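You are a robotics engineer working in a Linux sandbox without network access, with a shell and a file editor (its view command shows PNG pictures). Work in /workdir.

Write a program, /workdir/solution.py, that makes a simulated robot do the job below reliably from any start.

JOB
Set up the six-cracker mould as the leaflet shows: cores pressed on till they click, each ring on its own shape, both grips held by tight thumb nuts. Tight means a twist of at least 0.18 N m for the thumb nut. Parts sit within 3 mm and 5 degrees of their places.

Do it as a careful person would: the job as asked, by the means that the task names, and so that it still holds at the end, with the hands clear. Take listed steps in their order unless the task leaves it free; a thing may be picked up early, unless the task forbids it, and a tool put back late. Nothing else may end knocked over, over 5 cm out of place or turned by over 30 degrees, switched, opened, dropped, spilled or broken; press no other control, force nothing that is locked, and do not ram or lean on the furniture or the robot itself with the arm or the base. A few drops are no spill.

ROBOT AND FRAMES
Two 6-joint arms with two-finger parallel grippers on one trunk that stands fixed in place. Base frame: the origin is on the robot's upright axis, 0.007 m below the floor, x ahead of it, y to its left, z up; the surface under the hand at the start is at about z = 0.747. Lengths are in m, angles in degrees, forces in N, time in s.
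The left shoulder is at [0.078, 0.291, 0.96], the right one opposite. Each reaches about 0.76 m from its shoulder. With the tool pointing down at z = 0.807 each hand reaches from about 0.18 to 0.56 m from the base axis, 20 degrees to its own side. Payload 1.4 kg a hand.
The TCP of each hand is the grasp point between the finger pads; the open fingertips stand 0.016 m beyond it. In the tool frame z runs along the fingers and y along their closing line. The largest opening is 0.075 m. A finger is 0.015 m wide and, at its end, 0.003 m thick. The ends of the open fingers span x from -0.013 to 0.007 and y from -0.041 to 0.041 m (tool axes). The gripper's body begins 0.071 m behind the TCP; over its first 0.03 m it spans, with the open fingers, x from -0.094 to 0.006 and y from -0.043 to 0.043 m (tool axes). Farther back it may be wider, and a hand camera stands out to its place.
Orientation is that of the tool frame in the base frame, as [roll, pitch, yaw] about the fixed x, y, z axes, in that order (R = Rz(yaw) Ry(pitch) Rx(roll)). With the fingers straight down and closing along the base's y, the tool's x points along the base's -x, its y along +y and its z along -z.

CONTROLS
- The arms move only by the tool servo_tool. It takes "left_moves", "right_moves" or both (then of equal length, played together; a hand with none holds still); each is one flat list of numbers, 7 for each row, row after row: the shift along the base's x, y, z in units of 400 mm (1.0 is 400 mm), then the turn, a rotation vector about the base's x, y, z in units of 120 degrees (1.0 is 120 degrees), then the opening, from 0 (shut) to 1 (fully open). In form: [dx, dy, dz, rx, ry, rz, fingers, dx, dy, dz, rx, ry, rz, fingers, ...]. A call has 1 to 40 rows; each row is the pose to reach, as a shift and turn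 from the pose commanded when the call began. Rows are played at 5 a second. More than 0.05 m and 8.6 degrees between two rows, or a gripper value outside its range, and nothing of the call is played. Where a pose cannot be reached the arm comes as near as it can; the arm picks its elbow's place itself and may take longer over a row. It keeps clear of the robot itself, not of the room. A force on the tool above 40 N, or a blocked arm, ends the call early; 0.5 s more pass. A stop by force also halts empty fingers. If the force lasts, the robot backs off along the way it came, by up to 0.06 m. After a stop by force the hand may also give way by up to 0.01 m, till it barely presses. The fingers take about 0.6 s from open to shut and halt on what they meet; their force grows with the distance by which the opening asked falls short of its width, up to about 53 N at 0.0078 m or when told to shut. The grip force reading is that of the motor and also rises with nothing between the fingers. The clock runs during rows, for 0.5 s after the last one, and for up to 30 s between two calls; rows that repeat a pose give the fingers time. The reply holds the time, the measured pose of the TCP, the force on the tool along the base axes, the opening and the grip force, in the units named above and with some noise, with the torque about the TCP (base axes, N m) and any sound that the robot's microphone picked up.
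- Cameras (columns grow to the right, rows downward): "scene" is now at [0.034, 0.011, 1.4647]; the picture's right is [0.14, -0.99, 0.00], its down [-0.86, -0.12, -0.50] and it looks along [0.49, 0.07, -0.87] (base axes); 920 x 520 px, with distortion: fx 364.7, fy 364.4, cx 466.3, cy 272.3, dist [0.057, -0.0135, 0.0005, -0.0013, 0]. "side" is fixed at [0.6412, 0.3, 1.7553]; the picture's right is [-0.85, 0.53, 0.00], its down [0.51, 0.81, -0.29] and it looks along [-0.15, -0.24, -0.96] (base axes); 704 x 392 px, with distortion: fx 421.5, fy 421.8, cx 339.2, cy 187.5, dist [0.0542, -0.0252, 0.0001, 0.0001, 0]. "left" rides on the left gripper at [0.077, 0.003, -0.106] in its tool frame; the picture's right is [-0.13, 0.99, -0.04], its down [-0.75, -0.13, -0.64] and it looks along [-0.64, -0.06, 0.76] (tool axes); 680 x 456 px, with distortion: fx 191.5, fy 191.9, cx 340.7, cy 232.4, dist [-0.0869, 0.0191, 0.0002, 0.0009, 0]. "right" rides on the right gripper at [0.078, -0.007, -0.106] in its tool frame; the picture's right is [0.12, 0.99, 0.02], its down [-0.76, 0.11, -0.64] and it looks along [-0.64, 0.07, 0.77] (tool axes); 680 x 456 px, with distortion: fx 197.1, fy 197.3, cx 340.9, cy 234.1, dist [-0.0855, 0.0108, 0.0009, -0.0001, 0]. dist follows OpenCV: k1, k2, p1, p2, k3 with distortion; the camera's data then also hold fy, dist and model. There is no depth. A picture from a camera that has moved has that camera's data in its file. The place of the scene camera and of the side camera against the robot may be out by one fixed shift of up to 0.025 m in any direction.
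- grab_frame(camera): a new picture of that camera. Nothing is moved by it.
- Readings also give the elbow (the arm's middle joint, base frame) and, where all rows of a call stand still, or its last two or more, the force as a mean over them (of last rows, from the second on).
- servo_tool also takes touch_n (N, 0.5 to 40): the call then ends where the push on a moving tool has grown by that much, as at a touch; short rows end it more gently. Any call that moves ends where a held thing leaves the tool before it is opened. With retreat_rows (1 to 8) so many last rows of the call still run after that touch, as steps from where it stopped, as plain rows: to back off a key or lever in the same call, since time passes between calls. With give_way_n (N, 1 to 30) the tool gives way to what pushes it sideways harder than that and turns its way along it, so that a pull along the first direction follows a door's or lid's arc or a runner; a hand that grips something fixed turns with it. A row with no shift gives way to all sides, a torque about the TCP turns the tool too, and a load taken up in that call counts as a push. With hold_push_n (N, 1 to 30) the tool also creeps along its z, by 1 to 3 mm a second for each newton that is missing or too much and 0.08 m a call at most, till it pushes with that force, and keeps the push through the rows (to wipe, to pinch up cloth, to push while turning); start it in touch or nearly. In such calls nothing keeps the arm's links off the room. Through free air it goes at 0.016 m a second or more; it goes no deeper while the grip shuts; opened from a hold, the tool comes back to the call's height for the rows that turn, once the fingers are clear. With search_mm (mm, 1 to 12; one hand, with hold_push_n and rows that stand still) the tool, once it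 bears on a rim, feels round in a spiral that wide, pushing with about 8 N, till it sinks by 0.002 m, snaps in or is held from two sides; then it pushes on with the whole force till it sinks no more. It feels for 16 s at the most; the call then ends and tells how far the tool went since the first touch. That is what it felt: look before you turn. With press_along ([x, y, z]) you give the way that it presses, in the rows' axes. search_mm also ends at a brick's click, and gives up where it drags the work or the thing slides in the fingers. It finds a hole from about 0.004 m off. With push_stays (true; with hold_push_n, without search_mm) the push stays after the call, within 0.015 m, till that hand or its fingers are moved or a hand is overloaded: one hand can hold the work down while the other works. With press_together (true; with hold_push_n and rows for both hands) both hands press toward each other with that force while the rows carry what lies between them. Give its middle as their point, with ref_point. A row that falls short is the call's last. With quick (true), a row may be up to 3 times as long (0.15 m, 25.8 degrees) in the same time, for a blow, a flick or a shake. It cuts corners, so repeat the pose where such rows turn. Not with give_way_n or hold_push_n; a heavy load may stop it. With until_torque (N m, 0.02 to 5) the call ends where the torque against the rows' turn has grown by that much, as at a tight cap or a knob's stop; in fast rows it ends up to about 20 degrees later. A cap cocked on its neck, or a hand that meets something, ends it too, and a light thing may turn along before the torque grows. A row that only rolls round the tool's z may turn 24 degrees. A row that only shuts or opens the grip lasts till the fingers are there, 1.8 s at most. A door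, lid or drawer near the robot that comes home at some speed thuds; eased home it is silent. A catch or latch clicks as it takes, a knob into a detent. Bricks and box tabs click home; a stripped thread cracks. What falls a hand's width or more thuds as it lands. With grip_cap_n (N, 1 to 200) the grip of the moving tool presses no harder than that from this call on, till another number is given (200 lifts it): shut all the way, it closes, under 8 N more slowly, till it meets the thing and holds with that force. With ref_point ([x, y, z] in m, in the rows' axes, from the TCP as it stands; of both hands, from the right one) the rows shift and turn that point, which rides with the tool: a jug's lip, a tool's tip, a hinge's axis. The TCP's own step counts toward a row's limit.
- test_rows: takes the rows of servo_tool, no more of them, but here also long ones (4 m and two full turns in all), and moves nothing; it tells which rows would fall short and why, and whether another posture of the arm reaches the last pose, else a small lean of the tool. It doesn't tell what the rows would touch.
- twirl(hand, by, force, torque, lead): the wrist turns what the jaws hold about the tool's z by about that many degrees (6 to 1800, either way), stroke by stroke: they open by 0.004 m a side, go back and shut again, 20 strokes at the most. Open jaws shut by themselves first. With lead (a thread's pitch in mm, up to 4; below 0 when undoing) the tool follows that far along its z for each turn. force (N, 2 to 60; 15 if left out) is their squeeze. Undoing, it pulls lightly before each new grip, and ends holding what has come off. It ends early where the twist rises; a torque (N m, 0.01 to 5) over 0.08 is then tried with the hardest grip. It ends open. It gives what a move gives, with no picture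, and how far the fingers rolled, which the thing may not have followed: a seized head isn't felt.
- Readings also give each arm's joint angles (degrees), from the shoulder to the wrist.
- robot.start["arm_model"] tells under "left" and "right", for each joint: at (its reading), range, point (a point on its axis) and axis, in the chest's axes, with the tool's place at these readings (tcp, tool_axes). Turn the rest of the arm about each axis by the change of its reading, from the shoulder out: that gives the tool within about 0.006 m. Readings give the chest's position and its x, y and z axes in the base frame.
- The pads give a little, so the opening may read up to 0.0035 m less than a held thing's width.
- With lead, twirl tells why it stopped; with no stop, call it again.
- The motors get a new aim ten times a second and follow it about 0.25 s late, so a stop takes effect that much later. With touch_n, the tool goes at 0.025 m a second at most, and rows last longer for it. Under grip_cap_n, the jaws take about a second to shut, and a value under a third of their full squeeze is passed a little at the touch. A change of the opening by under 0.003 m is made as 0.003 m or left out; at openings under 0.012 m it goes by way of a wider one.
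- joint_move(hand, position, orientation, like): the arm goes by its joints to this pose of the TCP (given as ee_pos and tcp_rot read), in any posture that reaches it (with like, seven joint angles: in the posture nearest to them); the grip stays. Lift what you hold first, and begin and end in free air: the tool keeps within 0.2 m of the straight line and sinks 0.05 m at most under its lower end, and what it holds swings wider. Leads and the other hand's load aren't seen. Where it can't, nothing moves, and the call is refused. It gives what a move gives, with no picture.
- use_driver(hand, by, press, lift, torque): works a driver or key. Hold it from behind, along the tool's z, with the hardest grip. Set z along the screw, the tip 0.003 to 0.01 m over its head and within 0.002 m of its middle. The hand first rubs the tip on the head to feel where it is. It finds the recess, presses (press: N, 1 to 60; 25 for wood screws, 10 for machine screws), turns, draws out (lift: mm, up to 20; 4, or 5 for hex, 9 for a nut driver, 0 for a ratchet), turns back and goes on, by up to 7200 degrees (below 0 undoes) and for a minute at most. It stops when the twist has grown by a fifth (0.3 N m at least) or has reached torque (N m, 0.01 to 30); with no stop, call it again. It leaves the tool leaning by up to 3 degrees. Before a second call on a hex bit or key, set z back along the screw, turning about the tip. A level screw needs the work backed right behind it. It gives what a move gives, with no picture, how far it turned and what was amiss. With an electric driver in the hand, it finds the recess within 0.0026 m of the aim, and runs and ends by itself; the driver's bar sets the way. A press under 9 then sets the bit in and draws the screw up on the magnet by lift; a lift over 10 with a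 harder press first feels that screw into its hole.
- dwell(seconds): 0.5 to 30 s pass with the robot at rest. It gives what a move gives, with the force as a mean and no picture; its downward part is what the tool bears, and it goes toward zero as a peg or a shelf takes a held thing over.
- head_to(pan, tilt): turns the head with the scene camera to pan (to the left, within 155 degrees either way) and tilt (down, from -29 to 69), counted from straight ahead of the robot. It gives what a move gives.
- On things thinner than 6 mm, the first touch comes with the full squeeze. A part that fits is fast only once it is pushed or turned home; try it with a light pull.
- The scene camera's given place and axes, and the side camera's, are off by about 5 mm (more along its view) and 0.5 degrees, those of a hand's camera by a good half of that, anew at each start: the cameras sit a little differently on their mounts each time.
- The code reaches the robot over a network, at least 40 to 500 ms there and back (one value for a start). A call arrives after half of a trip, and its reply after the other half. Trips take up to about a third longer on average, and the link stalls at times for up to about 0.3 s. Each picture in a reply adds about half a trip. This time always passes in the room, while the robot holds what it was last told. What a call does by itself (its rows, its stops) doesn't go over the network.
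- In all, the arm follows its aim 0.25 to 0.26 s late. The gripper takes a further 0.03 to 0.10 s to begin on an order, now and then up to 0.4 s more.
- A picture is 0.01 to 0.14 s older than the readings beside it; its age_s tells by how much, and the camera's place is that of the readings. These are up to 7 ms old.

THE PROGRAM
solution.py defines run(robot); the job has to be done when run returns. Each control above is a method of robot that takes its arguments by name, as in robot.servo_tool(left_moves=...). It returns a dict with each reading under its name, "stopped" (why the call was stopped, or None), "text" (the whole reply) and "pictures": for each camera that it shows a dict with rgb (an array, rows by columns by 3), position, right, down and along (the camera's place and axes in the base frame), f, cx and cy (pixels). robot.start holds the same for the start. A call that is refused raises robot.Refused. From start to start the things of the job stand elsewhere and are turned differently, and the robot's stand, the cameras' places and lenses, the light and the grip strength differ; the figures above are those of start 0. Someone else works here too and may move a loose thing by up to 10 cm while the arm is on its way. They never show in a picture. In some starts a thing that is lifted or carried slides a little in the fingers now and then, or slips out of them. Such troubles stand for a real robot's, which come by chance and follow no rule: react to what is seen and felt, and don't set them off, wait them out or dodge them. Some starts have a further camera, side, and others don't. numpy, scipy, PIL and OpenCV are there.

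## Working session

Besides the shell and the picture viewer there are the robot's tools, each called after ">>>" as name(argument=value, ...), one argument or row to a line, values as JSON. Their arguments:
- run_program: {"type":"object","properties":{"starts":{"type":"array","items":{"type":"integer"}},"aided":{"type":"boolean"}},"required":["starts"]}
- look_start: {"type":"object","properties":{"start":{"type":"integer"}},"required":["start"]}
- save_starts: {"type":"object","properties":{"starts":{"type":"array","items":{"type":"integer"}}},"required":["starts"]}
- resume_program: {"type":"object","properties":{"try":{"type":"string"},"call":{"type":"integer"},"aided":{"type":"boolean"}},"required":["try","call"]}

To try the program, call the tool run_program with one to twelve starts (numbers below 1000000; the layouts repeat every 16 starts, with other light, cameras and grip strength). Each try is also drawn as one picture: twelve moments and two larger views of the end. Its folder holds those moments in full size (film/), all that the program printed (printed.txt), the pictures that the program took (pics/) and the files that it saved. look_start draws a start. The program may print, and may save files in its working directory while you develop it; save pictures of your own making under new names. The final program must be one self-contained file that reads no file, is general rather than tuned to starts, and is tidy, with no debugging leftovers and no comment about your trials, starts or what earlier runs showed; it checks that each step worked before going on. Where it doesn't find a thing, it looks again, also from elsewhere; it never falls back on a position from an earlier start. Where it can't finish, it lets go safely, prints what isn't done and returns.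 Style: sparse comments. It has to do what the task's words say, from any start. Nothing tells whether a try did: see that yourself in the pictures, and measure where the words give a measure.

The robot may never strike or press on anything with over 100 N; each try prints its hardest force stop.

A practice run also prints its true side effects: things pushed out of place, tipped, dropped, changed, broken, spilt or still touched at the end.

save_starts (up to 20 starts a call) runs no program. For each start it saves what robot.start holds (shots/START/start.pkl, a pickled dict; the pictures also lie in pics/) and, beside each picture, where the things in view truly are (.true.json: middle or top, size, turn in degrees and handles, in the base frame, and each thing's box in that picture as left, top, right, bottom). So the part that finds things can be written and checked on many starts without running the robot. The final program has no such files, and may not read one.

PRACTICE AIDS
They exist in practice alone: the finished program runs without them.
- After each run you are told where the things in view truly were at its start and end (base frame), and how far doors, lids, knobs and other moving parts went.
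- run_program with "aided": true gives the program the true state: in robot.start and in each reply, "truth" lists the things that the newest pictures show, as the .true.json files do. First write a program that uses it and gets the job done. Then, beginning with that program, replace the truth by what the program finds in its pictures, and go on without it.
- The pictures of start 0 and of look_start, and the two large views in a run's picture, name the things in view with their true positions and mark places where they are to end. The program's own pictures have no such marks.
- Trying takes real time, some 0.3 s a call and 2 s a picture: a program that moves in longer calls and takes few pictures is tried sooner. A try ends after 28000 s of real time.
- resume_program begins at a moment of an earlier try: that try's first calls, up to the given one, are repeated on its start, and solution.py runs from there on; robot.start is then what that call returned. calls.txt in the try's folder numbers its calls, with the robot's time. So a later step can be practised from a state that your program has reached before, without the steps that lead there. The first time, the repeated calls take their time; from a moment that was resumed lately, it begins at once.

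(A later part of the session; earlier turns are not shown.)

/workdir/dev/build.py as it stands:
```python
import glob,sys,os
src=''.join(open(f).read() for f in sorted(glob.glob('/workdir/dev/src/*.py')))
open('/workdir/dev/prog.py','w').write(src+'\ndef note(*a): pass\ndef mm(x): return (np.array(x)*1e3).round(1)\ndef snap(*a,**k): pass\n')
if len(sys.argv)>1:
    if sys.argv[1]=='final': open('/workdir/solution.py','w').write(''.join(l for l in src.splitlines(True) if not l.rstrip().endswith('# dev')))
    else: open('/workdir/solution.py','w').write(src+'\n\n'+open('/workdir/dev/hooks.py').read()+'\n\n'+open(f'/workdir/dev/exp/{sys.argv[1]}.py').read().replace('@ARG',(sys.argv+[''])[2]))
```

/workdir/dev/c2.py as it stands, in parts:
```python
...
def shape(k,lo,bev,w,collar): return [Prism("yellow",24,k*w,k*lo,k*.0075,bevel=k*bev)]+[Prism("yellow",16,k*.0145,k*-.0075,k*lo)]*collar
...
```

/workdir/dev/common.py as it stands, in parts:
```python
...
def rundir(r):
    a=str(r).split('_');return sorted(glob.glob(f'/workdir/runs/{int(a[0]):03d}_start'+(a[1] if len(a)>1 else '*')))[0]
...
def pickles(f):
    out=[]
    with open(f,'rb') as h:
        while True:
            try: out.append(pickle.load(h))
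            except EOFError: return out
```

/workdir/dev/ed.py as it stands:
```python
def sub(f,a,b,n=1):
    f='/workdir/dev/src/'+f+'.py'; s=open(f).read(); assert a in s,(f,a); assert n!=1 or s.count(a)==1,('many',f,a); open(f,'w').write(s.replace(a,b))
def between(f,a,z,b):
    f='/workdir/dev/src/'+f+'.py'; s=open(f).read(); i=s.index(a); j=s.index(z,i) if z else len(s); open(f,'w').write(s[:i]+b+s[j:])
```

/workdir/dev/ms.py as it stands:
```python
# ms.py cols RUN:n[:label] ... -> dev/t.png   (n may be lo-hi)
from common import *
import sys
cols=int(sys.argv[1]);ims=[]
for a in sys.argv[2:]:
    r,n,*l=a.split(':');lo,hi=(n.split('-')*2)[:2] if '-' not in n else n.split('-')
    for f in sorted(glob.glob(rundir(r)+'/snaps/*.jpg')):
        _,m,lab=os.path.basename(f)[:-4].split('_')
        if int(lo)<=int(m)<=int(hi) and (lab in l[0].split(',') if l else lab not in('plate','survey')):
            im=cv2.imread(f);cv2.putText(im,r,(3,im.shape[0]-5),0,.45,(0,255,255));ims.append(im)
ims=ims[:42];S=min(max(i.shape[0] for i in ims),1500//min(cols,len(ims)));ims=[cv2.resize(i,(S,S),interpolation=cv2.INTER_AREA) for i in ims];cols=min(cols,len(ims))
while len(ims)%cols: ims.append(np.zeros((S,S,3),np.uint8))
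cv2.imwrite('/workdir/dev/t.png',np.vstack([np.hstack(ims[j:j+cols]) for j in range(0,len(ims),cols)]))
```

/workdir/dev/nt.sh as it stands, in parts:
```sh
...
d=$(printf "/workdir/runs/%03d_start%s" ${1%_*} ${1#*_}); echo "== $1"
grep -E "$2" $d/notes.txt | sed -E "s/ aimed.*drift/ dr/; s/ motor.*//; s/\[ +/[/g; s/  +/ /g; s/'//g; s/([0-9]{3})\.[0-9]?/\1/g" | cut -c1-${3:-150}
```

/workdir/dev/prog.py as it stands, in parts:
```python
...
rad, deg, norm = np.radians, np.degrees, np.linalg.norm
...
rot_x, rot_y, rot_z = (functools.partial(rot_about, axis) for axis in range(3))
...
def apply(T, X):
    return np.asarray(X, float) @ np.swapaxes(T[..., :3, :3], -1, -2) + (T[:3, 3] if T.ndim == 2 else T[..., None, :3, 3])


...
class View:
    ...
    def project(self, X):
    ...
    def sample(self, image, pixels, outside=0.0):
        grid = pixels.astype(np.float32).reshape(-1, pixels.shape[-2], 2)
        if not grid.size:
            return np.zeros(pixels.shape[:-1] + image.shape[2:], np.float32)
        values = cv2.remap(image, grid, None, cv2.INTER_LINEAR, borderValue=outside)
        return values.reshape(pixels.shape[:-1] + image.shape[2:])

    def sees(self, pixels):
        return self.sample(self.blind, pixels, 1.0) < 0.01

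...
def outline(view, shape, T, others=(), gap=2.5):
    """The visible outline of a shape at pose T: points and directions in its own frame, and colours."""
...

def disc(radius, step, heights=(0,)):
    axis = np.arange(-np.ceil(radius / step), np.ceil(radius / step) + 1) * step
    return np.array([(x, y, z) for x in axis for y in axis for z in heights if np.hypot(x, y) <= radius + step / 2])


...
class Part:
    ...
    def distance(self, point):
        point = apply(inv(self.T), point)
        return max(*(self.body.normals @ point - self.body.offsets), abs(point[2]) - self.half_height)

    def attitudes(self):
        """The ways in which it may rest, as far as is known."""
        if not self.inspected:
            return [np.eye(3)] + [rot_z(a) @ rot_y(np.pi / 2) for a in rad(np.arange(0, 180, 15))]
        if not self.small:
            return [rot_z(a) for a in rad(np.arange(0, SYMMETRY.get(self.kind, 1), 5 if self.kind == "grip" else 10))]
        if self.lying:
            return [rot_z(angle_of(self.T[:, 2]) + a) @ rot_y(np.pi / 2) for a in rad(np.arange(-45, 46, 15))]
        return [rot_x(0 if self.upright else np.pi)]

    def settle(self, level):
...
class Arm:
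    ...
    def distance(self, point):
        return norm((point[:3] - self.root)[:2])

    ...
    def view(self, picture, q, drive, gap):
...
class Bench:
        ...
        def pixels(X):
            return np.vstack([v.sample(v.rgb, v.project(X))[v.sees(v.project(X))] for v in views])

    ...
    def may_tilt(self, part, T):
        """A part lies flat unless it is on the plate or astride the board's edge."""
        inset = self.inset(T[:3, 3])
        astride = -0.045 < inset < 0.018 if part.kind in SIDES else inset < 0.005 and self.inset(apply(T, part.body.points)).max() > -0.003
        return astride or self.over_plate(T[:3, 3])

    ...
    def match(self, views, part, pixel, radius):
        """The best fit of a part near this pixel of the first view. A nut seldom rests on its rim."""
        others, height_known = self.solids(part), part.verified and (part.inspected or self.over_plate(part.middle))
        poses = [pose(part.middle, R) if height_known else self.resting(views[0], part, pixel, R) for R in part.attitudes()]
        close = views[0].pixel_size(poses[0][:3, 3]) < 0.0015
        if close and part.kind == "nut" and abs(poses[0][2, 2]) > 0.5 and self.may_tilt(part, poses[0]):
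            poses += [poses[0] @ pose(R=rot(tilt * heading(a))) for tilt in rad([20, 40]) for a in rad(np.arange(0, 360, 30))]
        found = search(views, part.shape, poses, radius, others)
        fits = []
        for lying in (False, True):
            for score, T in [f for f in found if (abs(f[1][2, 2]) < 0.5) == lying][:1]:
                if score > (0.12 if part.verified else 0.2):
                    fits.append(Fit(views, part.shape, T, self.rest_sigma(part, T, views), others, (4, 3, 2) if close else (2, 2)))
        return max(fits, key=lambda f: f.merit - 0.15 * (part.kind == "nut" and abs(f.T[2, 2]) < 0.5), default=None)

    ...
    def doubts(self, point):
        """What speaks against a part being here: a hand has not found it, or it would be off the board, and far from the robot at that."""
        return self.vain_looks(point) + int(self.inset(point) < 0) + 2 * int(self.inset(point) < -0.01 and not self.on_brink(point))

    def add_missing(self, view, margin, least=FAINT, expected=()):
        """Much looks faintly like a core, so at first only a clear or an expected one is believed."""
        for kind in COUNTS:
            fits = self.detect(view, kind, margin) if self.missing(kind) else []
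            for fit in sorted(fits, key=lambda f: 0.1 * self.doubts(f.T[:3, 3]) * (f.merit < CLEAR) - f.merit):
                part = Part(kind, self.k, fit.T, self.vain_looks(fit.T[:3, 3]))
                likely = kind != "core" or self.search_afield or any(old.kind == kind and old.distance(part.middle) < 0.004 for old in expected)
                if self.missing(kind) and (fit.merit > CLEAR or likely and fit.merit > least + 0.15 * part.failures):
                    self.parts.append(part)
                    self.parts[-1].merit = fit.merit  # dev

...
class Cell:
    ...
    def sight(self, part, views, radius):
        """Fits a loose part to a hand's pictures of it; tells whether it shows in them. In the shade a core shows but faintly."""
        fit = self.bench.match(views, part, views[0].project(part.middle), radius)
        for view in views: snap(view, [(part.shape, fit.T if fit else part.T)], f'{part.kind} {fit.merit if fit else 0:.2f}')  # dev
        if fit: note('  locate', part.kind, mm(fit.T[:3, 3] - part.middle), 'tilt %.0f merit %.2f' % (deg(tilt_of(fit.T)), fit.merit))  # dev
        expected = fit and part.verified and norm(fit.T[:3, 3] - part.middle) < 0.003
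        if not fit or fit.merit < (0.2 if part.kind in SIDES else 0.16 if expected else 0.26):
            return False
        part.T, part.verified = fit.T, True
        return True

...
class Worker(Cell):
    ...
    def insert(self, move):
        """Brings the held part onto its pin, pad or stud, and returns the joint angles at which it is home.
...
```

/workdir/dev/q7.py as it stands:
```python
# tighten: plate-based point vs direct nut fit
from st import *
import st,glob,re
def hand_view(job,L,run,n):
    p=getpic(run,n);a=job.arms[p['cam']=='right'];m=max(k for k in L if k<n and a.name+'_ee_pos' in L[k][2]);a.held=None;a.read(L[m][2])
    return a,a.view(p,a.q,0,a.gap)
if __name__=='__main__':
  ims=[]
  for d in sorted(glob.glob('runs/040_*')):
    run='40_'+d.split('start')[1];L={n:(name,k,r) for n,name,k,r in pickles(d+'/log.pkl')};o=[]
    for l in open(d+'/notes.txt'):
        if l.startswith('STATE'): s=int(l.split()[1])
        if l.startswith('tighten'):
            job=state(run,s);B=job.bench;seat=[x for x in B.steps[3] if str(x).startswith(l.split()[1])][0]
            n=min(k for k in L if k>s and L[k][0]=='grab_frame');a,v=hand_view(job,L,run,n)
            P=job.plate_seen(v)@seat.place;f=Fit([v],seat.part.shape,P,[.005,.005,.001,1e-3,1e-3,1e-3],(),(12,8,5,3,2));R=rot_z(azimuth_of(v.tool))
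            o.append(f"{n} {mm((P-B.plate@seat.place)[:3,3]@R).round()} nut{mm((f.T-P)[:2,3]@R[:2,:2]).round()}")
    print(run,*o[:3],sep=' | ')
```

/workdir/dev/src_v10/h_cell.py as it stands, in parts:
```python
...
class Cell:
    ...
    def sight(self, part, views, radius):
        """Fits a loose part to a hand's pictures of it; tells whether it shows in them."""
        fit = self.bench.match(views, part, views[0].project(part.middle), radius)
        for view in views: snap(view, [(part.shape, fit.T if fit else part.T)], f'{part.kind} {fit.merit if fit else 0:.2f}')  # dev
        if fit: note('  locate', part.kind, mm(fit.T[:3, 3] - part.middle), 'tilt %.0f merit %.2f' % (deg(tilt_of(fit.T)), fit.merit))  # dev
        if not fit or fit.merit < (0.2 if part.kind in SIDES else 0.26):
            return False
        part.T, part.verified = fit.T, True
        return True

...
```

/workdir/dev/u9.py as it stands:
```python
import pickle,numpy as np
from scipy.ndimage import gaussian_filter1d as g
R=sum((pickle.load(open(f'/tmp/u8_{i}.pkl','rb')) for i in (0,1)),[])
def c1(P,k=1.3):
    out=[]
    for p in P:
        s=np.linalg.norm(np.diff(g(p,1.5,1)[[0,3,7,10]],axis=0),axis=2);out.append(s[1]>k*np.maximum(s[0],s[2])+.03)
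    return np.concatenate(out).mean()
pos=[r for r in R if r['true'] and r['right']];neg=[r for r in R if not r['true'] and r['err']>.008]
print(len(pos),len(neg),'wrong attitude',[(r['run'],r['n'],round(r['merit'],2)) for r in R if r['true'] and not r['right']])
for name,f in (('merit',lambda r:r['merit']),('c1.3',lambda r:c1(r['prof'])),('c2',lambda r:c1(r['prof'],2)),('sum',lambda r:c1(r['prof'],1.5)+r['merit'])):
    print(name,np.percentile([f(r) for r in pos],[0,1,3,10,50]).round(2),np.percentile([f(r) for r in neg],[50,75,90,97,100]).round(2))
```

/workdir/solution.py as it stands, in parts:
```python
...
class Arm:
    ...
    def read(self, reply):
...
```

```bash
cd /workdir; python3 - <<'E'
import sys; sys.path.insert(0,'dev')
from ed import *
sub('b_vision','''        grid = pixels.astype(np.float32).reshape(-1, pixels.shape[-2], 2)
        if not grid.size:
            return np.zeros(pixels.shape[:-1] + image.shape[2:], np.float32)
''','''        if not pixels.size:
            return np.zeros(pixels.shape[:-1] + image.shape[2:], np.float32)
        grid = pixels.astype(np.float32).reshape(-1, pixels.shape[-2], 2)
''')
E
python3 dev/build.py; export OMP_NUM_THREADS=1; time (python3 dev/u8.py 0 & python3 dev/u8.py 1; wait); python3 dev/u9.py
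```

```text
276 17 wrong attitude [('42_128', 360, np.float64(0.24)), ('42_128', 373, np.float64(0.23))]
merit [0.18 0.27 0.4  0.51 0.66] [0.25 0.29 0.37 0.68 0.94]
c1.3 [0.37 0.59 0.63 0.68 0.83] [nan nan nan nan nan]
c2 [0.26 0.43 0.46 0.54 0.7 ] [nan nan nan nan nan]
sum [0.64 0.93 1.06 1.18 1.45] [nan nan nan nan nan]
real	0m59.469s
user	1m51.723s
sys	0m1.296s
/workdir/dev/u9.py:8: RuntimeWarning: Mean of empty slice.
  return np.concatenate(out).mean()
numpy/_core/_methods.py:144: RuntimeWarning: invalid value encountered in scalar divide
  ret = ret.dtype.type(ret / rcount)
```

```bash
cd /workdir; sed -i 's/return np.concatenate(out).mean()/o=np.concatenate(out);return o.sum()\/(len(o)+5)/' dev/u9.py; cat >> dev/u9.py <<'E'
print([(round(float(r['merit']),2),round(float(c1(r['prof'],1.5)),2),int(r['err']*1e3)) for r in neg])
print([(r['run'],r['n'],round(float(r['merit']),2),round(float(c1(r['prof'],1.5)),2),r['right']==1) for r in R if r['true'] and (r['merit']<.3 or c1(r['prof'],1.5)<.5)])
E
python3 dev/u9.py | sed 's/np.True_/T/g; s/np.False_/F/g'
```

```text
276 17 wrong attitude [('42_128', 360, np.float64(0.24)), ('42_128', 373, np.float64(0.23))]
merit [0.18 0.27 0.4  0.51 0.66] [0.25 0.29 0.37 0.68 0.94]
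c1.3 [0.35 0.56 0.6  0.66 0.8 ] [0.35 0.43 0.51 0.53 0.53]
c2 [0.25 0.41 0.45 0.52 0.67] [0.24 0.34 0.38 0.42 0.43]
sum [0.62 0.9  1.04 1.16 1.42] [0.61 0.67 0.85 0.92 0.94]
[(0.0, 0.0, 33), (0.16, 0.27, 27), (0.25, 0.38, 9), (0.09, 0.3, 23), (0.1, 0.1, 17), (0.14, 0.23, 23), (0.15, 0.3, 9), (0.4, 0.5, 8), (0.13, 0.28, 15), (0.27, 0.39, 14), (0.31, 0.36, 11), (0.26, 0.35, 14), (0.29, 0.37, 16), (0.15, 0.26, 20), (0.94, 0.0, 37), (0.34, 0.46, 12), (0.28, 0.44, 15)]
[('41_112', 95, 0.28, 0.83, T), ('41_112', 147, 0.23, 0.64, T), ('42_128', 86, 0.26, 0.65, T), ('42_128', 223, 0.57, 0.48, T), ('42_128', 297, 0.41, 0.28, T), ('42_128', 351, 0.3, 0.69, T), ('42_128', 360, 0.24, 0.42, F), ('42_128', 373, 0.23, 0.43, F), ('41_121', 114, 0.18, 0.45, T)]
```

```bash
cd /workdir; python3 - <<'E'
import sys; sys.path.insert(0,'dev')
from ed import *
sub('b_vision','''def disc(radius''','''def crispness(view, edge, T):
    """The share of an outline along which the picture has an edge of whatever colours."""
    X, out, _ = edge
    at = view.project(apply(T, X + np.array([-5, -2, 2, 5])[:, None, None] * out))
    light = np.log(view.sample(view.rgb, at) + 8)[:, view.sees(at).all(0)]
    within, across, beyond = norm(np.diff(gaussian_filter1d(light, 1.5, axis=1), axis=0), axis=2)
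    return (across > 1.5 * np.maximum(within, beyond) + 0.03).sum() / (len(across) + 5)


def disc(radius''')
sub('f_bench','''        return max(fits, key=lambda f: f.merit - 0.15''','''        for fit in fits if close and part.kind == "core" else []:  # in the shade it is nearly as brown as the board
            edges = np.mean([crispness(view, outline(view, part.shape, fit.T, others, 1.5), fit.T) for view in views])
            fit.merit = max(fit.merit, (fit.merit + edges) / 2 - 0.1)
        return max(fits, key=lambda f: f.merit - 0.15''')
sub('h_cell',''' tells whether it shows in them. In the shade a core shows but faintly."""''',''' tells whether it shows in them."""''')
sub('h_cell','part.middle) < 0.003\n','part.middle) < 0.004\n')
sub('c_parts','        return [rot_x(0 if self.upright else np.pi)]\n','        return [rot_x(0 if self.upright else np.pi)] + [self.T[:3, :3]] * int(abs(self.T[2, 2]) < 0.98)\n')
sub('f_bench','part.body.points)).max() > -0.003','part.body.points)).max() > -0.005')
sub('f_bench','''        """Much looks faintly like a core, so at first only a clear or an expected one is believed."""''','''        """Much looks faintly like a small part, so at first only a clear, an expected or a likely one is believed."""''')
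sub('f_bench','''                likely = kind != "core" or self.search_afield or any(old.kind == kind and old.distance(part.middle) < 0.004 for old in expected)
''','''                likely = self.search_afield or not part.small or kind == "nut" and self.doubts(part.middle) < 2
                likely |= any(old.kind == kind and old.distance(part.middle) < 0.004 for old in expected)
''')
E
python3 dev/build.py; export OMP_NUM_THREADS=1; (python3 dev/u8.py 0 & python3 dev/u8.py 1; wait); python3 dev/u9.py | head -2; grep -B62 "^TROUBLE 628" runs/042_start133/notes.txt | grep -E "MOVE|peck|wiggle|held" | sed -E "s/ aimed.*drift/ dr/; s/ motor.*//; s/\[ +/[/g; s/  +/ /g; s/merit//" | cut -c1-130 | head -34;  grep -A22 "^TROUBLE 628" runs/042_start133/notes.txt | grep -E "MOVE|peck|wiggle" | cut -c1-140; grep "near right green" runs/042_start133/notes.txt | cut -c1-150
```

```text
277 17 wrong attitude [('42_128', 360, np.float64(0.24))]
merit [0.19 0.34 0.42 0.51 0.65] [0.25 0.29 0.37 0.68 0.94]
 held [1.5 -0.1 -0.8] [0. -0.3 0. ]  0.80 gap -1.6
 held [0.1 0. -0. ] [0. 0.1 0. ]  0.77 gap -1.6
 held [0.1 -0. -0.2] [0. 0.6 0. ]  0.48 gap -1.6
 peck 539 yellow [0.9 -0.7 -1.3] dr [0. 0.] moved [-0.5 1.2]
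MOVE 546 green [651.5 -198.8 763. ] tilt 0 cost 2.9 ('right', 40, -38, 'near right green ring', [526.0, -18.0, 787.9], 0, 40)
 held [-1. -0.1 -0.7] [-0.1 1.4 0.3]  0.81 gap -1.0
 held [-0. -0. -0.2] [-0.1 -0. 0.1]  0.81 gap -1.0
 held [-0. -0. -0.2] [-0. 0.4 0. ]  0.65 gap -1.0
 peck 561 green [0.1 -0.5 4.8] dr [0. 0.] moved [-0.7 0.2]
 held [-0. -0. 0.1] [-0. 0. 0.]  0.59 gap -1.0
 wiggle 564 green [2.1 -2.5 4.8]
 held [-0. -0. -0.1] [0. 0.2 -0. ]  0.63 gap -1.0
 peck 568 green [0.6 1. 4.6] dr [-0.2 -0.1] moved [1.6 -1.3]
 held [-0. -0. 0.1] [-0. -0.3 0. ]  0.60 gap -1.0
 wiggle 571 green [0.9 -1.4 5. ]
 held [-0. -0. -0.] [0. 0.1 -0. ]  0.60 gap -1.0
 peck 575 green [0.4 -0.5 4.7] dr [0.6 -0.3] moved [-0.6 1.5]
 held [-0. -0. 0.1] [0. -0. -0.]  0.60 gap -1.0
 wiggle 578 green [0.6 -2.5 4.9]
 held [-0. -0. -0.] [-0. 0.2 0. ]  0.62 gap -1.0
 peck 582 green [0.4 0.3 4.7] dr [0.6 0.2] moved [-0.1 -0.3]
 held [-0. -0. 0.] [-0. -0.1 0. ]  0.58 gap -1.0
 wiggle 585 green [1.4 -2.4 4.9]
 held [-0. -0. -0.] [-0. 0.1 0. ]  0.62 gap -1.0
 peck 589 green [-0.5 0. 4.8] dr [0.2 0.2] moved [-0.2 0.7]
 held [-0. 0. 0.] [-0. -0.1 -0. ]  0.65 gap -1.0
 wiggle 592 green [-0.3 -0.8 4.9]
 held [-0. -0. 0.] [-0. 0. 0.]  0.64 gap -1.0
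 peck 596 green [1. -0.5 4.7] dr [0.4 0.4] moved [-0.1 -0.6]
 held [-0. -0. 0.] [-0. -0.1 -0. ]  0.60 gap -1.0
 wiggle 599 green [-0.9 -2.2 5.1]
 held [-0. -0. -0.] [-0. -0. 0.]  0.63 gap -1.0
 peck 603 green [2.9 0.7 4.4] dr [0.8 -0. ] moved [0.6 -0.8]
 held [-0. -0. 0.] [0. 0.1 -0.1]  0.63 gap -1.0
MOVE 646 green [ 540.6 -165.9  763. ] tilt 0 cost 0.6 ('right', 35, 16, 'near right green ring', [526.7, -17.9, 788.2], 0, 35)
  peck 660 green [-0.6  0.4  0. ] aimed 0.0 drift [0. 0.] moved [-0.5 -0.2] motor [-1.2  0.2  0.2]
MOVE 667 grip [424.6 160.6 763. ] tilt 0 cost 0.4 ('left', 20, 59, 'left grip', [566.4, 208.2, 789.0], 0, 20)
MOVE 546 green [ 651.5 -198.8  763. ] tilt 0 cost 2.9 ('right', 40, -38, 'near right green ring', [526.0, -18.0, 787.9], 0, 40)
TROUBLE 628 the near right green ring does not go on ['advance', '<genexpr>', 'deliver', 'put_in', 'insert']
MOVE 646 green [ 540.6 -165.9  763. ] tilt 0 cost 0.6 ('right', 35, 16, 'near right green ring', [526.7, -17.9, 788.2], 0, 35)
  confirm 664 near right green ring [-0.   0.7 -0.7] tilt 0.3 merit 0.91
```

```bash
cd /workdir; python3 - <<'E'
import sys; sys.path.insert(0,'/workdir/dev')
from common import *
for n,nm,k,r in pickles(rundir('42_133')+'/log.pkl'):
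    if n in (558,561,564,568,575,582,589,596,603,610,617,660,664) and r.get('truth'):
        t=min([t for t in r['truth'] if 'square' in t['name']],key=lambda t:t['centre'][1]);c=min([u for u in r['truth'] if 'core' in u['name']],key=lambda u:np.linalg.norm(np.array(u['centre'])-t['centre']))
        print(n,((np.array(t['centre'])-c['centre'])*1e3).round(),t['yaw'],t['tilt'],end=' | ')
E
python3 dev/ms.py 6 42_133:554-561:held,plate 42_133:660:held
```

```text
558 [-8. -1. 33.] -180.0 3 | 561 [-6.  0. -3.] 178.0 1 | 564 [-3. -1. -3.] 178.0 1 | 568 [-5.  2. -3.] 178.0 1 | 575 [-5.  1. -3.] 178.0 1 | 582 [-5.  1. -3.] 178.0 0 | 589 [-7.  1. -3.] 178.0 1 | 596 [-5.  0. -3.] 179.0 1 | 603 [-3.  2. -4.] 179.0 1 | 610 [-8.  3. -4.] 179.0 1 | 617 [-4. -1. -3.] 179.0 1 | 660 [ -1.   0. -10.] -179.0 1 | 664 [ -1.   1. -10.] -179.0 0 | 
```

View /workdir/dev/t.png

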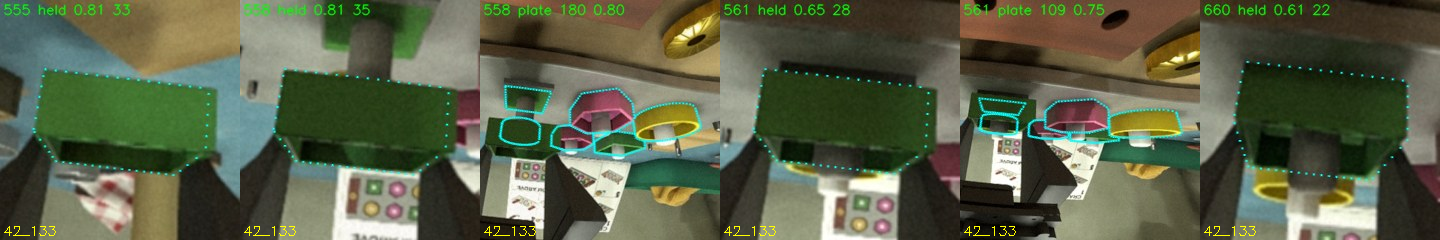

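```bash
cd /workdir; cat dev/src/a_geometry.py dev/src/e_calib.py; cat > dev/lint.py <<'E'
# unused names / attributes / long lines in solution.py
import ast,collections,builtins
src=open('/workdir/solution.py').read();t=ast.parse(src)
loads=collections.Counter(n.id for n in ast.walk(t) if isinstance(n,ast.Name) and isinstance(n.ctx,ast.Load))
attrs=collections.Counter(n.attr for n in ast.walk(t) if isinstance(n,ast.Attribute) and isinstance(n.ctx,ast.Load))
defined=set(dir(builtins))
for n in ast.walk(t):
    if isinstance(n,(ast.FunctionDef,ast.ClassDef)):
        defined.add(n.name)
        if not loads[n.name] and not attrs[n.name] and not n.name.startswith('__'): print('unused def',n.name)
    if isinstance(n,ast.alias):
        defined.add(n.asname or n.name)
        if not loads[n.asname or n.name]: print('unused import',n.name)
    if isinstance(n,ast.Attribute) and isinstance(n.ctx,ast.Store) and not attrs[n.attr]: print('unused attr',n.attr,n.lineno)
    if isinstance(n,ast.Name) and isinstance(n.ctx,ast.Store):
        defined.add(n.id)
        if not loads[n.id] and n.id!='_': print('unused name',n.id,n.lineno)
    if isinstance(n,ast.arg): defined.add(n.arg)
    if isinstance(n,ast.FunctionDef):
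        l={m.id for m in ast.walk(n) if isinstance(m,ast.Name) and isinstance(m.ctx,ast.Load)}
        s={m.id for m in ast.walk(n) if isinstance(m,ast.Name) and isinstance(m.ctx,ast.Store)}|{a.arg for a in n.args.args}
        if s-l-{'_','self'}: print('unused local',n.name,s-l-{'_','self'})
print('undefined',set(loads)-defined);L=src.split('\n');print(len(L),'lines; longest',max(map(len,L)),'over 140:',sum(len(l)>140 for l in L))
E
python3 dev/build.py final; python3 dev/lint.py
```

```text
"""Sets up the six-cracker mould: cores, rings, grips and thumb nuts, in the leaflet's order."""
import contextlib
import functools
import itertools
from collections import namedtuple

import cv2
import numpy as np
from scipy.linalg import block_diag
from scipy.ndimage import gaussian_filter1d
from scipy.optimize import least_squares
from scipy.spatial import ConvexHull
from scipy.spatial.transform import Rotation

rad, deg, norm = np.radians, np.degrees, np.linalg.norm
UP = np.array([0.0, 0.0, 1.0])


class Trouble(Exception):
    """A step did not work; it may be tried again."""


# ---------------------------------------------------------------- poses

def rot_about(axis, a):
    R, i, j = np.zeros(np.shape(a) + (3, 3)), (axis + 1) % 3, (axis + 2) % 3
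    c, s = np.cos(a), np.sin(a)
    R[..., axis, axis], R[..., i, i], R[..., j, j], R[..., j, i], R[..., i, j] = 1, c, c, s, -s
    return R


rot_x, rot_y, rot_z = (functools.partial(rot_about, axis) for axis in range(3))


def rot(vector):
    return cv2.Rodrigues(np.array(vector, float))[0]


def rotvec(R):
    return Rotation.from_matrix(R).as_rotvec()


def pose(p=(0, 0, 0), R=np.eye(3)):
    T = np.zeros(np.broadcast_shapes(np.shape(p)[:-1], R.shape[:-2]) + (4, 4))
    T[..., :3, :3], T[..., :3, 3], T[..., 3, 3] = R, p, 1
    return T


def inv(T):
    return pose(-T[:3, :3].T @ T[:3, 3], T[:3, :3].T)


def apply(T, X):
    return np.asarray(X, float) @ np.swapaxes(T[..., :3, :3], -1, -2) + (T[:3, 3] if T.ndim == 2 else T[..., None, :3, 3])


def shifted(T, d):
    return pose(T[..., :3, 3] + d, T[..., :3, :3])


def wrap(a, period=2 * np.pi):
    return (a + period / 2) % period - period / 2


def heading(a):
    return rot_z(a)[..., 0]


def mesh(*axes):
    return [values.ravel() for values in np.meshgrid(*axes)]


def angle_of(v):
    return np.arctan2(v[1], v[0])


def yaw_of(T):
    return angle_of(T[:, 0])


def tilt_of(T):
    return np.arccos(np.clip(T[2, 2], -1, 1))


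PINCH = np.array([0.001, 0, 0.008])


def hand_pose(point, azimuth, lean, roll=0.0):
    """The hand that pinches at a point: fingers leaning towards the azimuth, camera behind them. Takes arrays."""
    angles = np.stack(np.broadcast_arrays(azimuth, np.pi - lean, roll), -1)
    R = Rotation.from_euler("ZYZ", angles.reshape(-1, 3)).as_matrix().reshape(angles.shape + (3,))
    return pose(point - R @ PINCH, R)


def azimuth_of(T):
    return angle_of(T[:, 1]) - np.pi / 2


# ---------------------------------------------------------------- arm kinematics

JOINT_MIN = rad([-120, -45, 24, -87, -87, -117])
JOINT_MAX = rad([120, 115, 160, 87, 87, 117])
UPPER_ARM, FOREARM, WRIST = 0.264, np.array([-0.06, 0, 0.245]), 0.074
TOOL = np.array([0.044, 0, 0.1663])


TRUNK_CORNER = np.array([0.135, 0.402, 0.834])


def arm_root(side):
    return np.array([0.06, -0.3 * side, 0.96])


def chain(side, q):
    """Tool pose, and the axis and a point of each joint, for one or many postures."""
    q = np.moveaxis(q, -1, 0)
    R = rot_z(side * q[0])
    points = [arm_root(side)]
    axes = [side * UP] + [R[..., 1]] * 3
    for link, angle in (([0.02, 0, 0], q[1]), ([0, 0, UPPER_ARM], q[2]), (FOREARM, q[3])):
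        points.append(points[-1] + R @ link)
        R = R @ rot_y(angle)
    points += [points[-1] + WRIST * R[..., 2]] * 2
    axes.append(side * R[..., 0])
    R = R @ rot_x(side * q[4])
    axes.append(side * R[..., 2])
    R = R @ rot_z(side * q[5])
    return pose(points[-1] + R @ TOOL, R), axes, points


def forward(side, q):
    return chain(side, q)[0]


def jacobian(side, q, point):
    _, axes, points = chain(side, q)
    return np.hstack([np.cross(axes, point - points), axes]).T


def body_clearance(side, q, opening):
    """How much nearer the robot would let the hand, taken as a few balls, come to its trunk or its shoulder."""
    balls = np.array([(x, s * y, z, r) for s in (-1, 1) for x, y, z, r in (
        (0.084, 0.007, -0.137, 0.024), (-0.008, 0.004 + opening / 2, -0.027, 0.036), (-0.071, 0, -0.08, 0.046), (-0.011, 0.029, -0.088, 0.033))])
    X = apply(forward(side, q), balls[:, :3])
    trunk, off = np.maximum(abs(X) - TRUNK_CORNER - [0.017, 0.02, 0.037], 0), X - arm_root(side)
    shoulder = np.hypot(np.maximum(norm(off[..., :2], axis=-1) - 0.049, 0), np.maximum(off[..., 2] - 0.063, 0))
    return (np.minimum(norm(trunk, axis=-1), shoulder) - balls[:, 3]).min(-1)


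def inverse(side, T):
    """Elbow-up joint angles for one or many tool poses; NaN where a pose is too far."""
    x, y, z = np.moveaxis(T[..., :3, 3] - T[..., :3, :3] @ TOOL - arm_root(side), -1, 0)
    base = np.arctan2(y, x)
    c, s = np.cos(base)[..., None], np.sin(base)[..., None]
    ahead, across = c * T[..., 0, :3] + s * T[..., 1, :3], c * T[..., 1, :3] - s * T[..., 0, :3]
    pitch = np.arctan2(ahead[..., 2], T[..., 2, 2]) % (2 * np.pi)
    r, z = np.hypot(x, y) - 0.02 - WRIST * np.sin(pitch), z - WRIST * np.cos(pitch)
    fore = norm(FOREARM)
    c = (r * r + z * z - UPPER_ARM ** 2 - fore ** 2) / (2 * UPPER_ARM * fore)
    bend = np.arccos(np.where(abs(c) <= 1, c, np.nan))
    shoulder = np.arctan2(r, z) - np.arctan2(fore * np.sin(bend), UPPER_ARM + fore * c)
    elbow = bend + np.arctan2(-FOREARM[0], FOREARM[2])
    return np.stack([side * base, shoulder, elbow, pitch - shoulder - elbow, -side * np.arcsin(np.clip(across[..., 2], -1, 1)),
                     side * np.arctan2(across[..., 0], across[..., 1])], -1)


# ---------------------------------------------------------------- self-calibration on the plate

FINGER_TIP = np.array([0.0039, 0.0011, 0.0147])
# An arm's errors, six each: joint offsets, the camera's mount, backlash, bending and the arm's footing.
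ARM_MEAN = rad(np.r_[np.zeros(12), 0.09, 0, 0, 0, 0.04, 0, 0, 0, 0, 0.26, 0, 0, np.zeros(6)])
ARM_SIGMA = np.r_[rad([0.7, 0.4, 0.4, 3, 3, 3]), [0.003] * 3, rad([0.35] * 3), rad([0.1, 0.02, 0.02, 0.05, 0.1, 0.1]),
                  rad([0.001, 0.02, 0.05, 0.1, 0.15, 0.001]), [0.015] * 3, rad([0.4, 0.4, 0.001])]


def finger_tips(gap):
    return (FINGER_TIP + [0, gap / 2, 0]) * [[1, -1, 1], [1, 1, 1]]


def find_finger_tips(views, gap):
    """Pixels of the two open finger tips: they are what stays dark in all the views."""
    view, found = views[0], []
    for tip, root in zip(finger_tips(gap), finger_tips(gap + 0.008) - [0.004, 0, 0.033]):
        a, b = view.project(apply(view.tool, [tip, root]))
        unit = (a - b) / norm(a - b) * view.focal[0] / 200
        along, across = np.arange(-22, 16, 0.2), np.arange(-20, 20, 0.2)
        grid = a + along[:, None, None] * unit + across[:, None] * [-unit[1], unit[0]]
        patch = np.percentile([v.sample(v.rgb, grid)[..., 1] for v in views], 70, axis=0)
        dark = patch < (np.percentile(patch[:40], 15) + np.median(patch[-50:])) / 2
        labels = cv2.connectedComponents(dark.astype(np.uint8))[1]
        finger = labels == np.bincount(labels[0], dark[0], 2).argmax()
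        end = np.nonzero(finger.any(1))[0].max()
        if not 15 <= end < len(along) - 5:
            return None
        found.append(grid[end, int(round(np.nonzero(finger[end - 15:end + 1])[1].mean()))])
    return np.array(found)


class Sighting:
    """The plate as a hand's camera saw it, and the joint readings at that time."""

    def __init__(self, arm, shot, view, fit):
        self.arm, self.q, self.drive = arm, shot[1], shot[2]
        self.seen = inv(view.T) @ fit.T
        axes = np.kron(np.eye(2), view.T[:3, :3])
        lever = np.eye(6)
        lever[:3, 3:] = -np.cross(np.eye(3), self.seen[:3, 3])
        spread = np.linalg.inv(6 * axes.T @ fit.information @ axes + 1e-3 * np.eye(6))
        self.weight = np.linalg.inv(np.linalg.cholesky(spread + lever @ np.diag([5e-4] * 3 + [2e-3] * 3) ** 2 @ lever.T))

    def miss(self, plate, k):
        camera = self.arm.true_pose(self.q, self.drive) @ self.arm.camera_mount
        return self.weight @ difference(inv(camera) @ plate, pose(k * self.seen[:3, 3], self.seen[:3, :3]))


def calibrate(sightings, tips, plate):
    """Fits the errors of the arms and their cameras; returns the plate's pose and the scale of the parts."""
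    arms = list({s.arm: None for s in sightings})

    def misses(x, arm):
        arm.errors = x[5:].reshape(len(arms), -1)[arms.index(arm)]
        rows = [s.miss(pose(x[:3], rot_z(x[3])), x[4]) for s in sightings if s.arm is arm]
        rows.append((arm.true_pose(arm.first_q) - forward(arm.side, arm.first_q))[:3, 3] / 0.003)
        if arm in tips:
            lens, gap, pixels = tips[arm]
            rows.append((lens.project(apply(lens.T @ inv(arm.camera_mount), finger_tips(gap))) - pixels).ravel() / 0.5)
        return np.concatenate(rows)

    x = np.r_[plate[:3, 3], yaw_of(plate), 1.0, np.tile(ARM_MEAN, len(arms))]
    mean, stiffness = x.copy(), np.diag(np.r_[[0.1] * 5, np.tile(ARM_SIGMA, len(arms))] ** -2.0)
    for softness in (1000, 30, 8, 3, 3, 3):
        A, b = stiffness.copy(), stiffness @ (x - mean)
        for i, arm in enumerate(arms):
            own = np.r_[:5, 5 + i * len(ARM_SIGMA) + np.arange(len(ARM_SIGMA))]
            miss = misses(x, arm)
            J = np.stack([misses(x + 1e-6 * d, arm) - miss for d in np.eye(len(x))[own]], 1) / 1e-6
            weight = 1 / (1 + (miss / softness) ** 2)
            A[np.ix_(own, own)] += J.T @ (J * weight[:, None])
            b[own] += J.T @ (weight * miss)
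        x = x - np.linalg.solve(A, b)
    if max(np.median(abs(misses(x, arm))) for arm in arms) > 2:
        raise Trouble("the hands' cameras disagree with the joints")
    return pose(x[:3], rot_z(x[3])), x[4]
unused import ConvexHull
unused name busy 2138
undefined {'trouble'}
2289 lines; longest 147 over 140: 6
```

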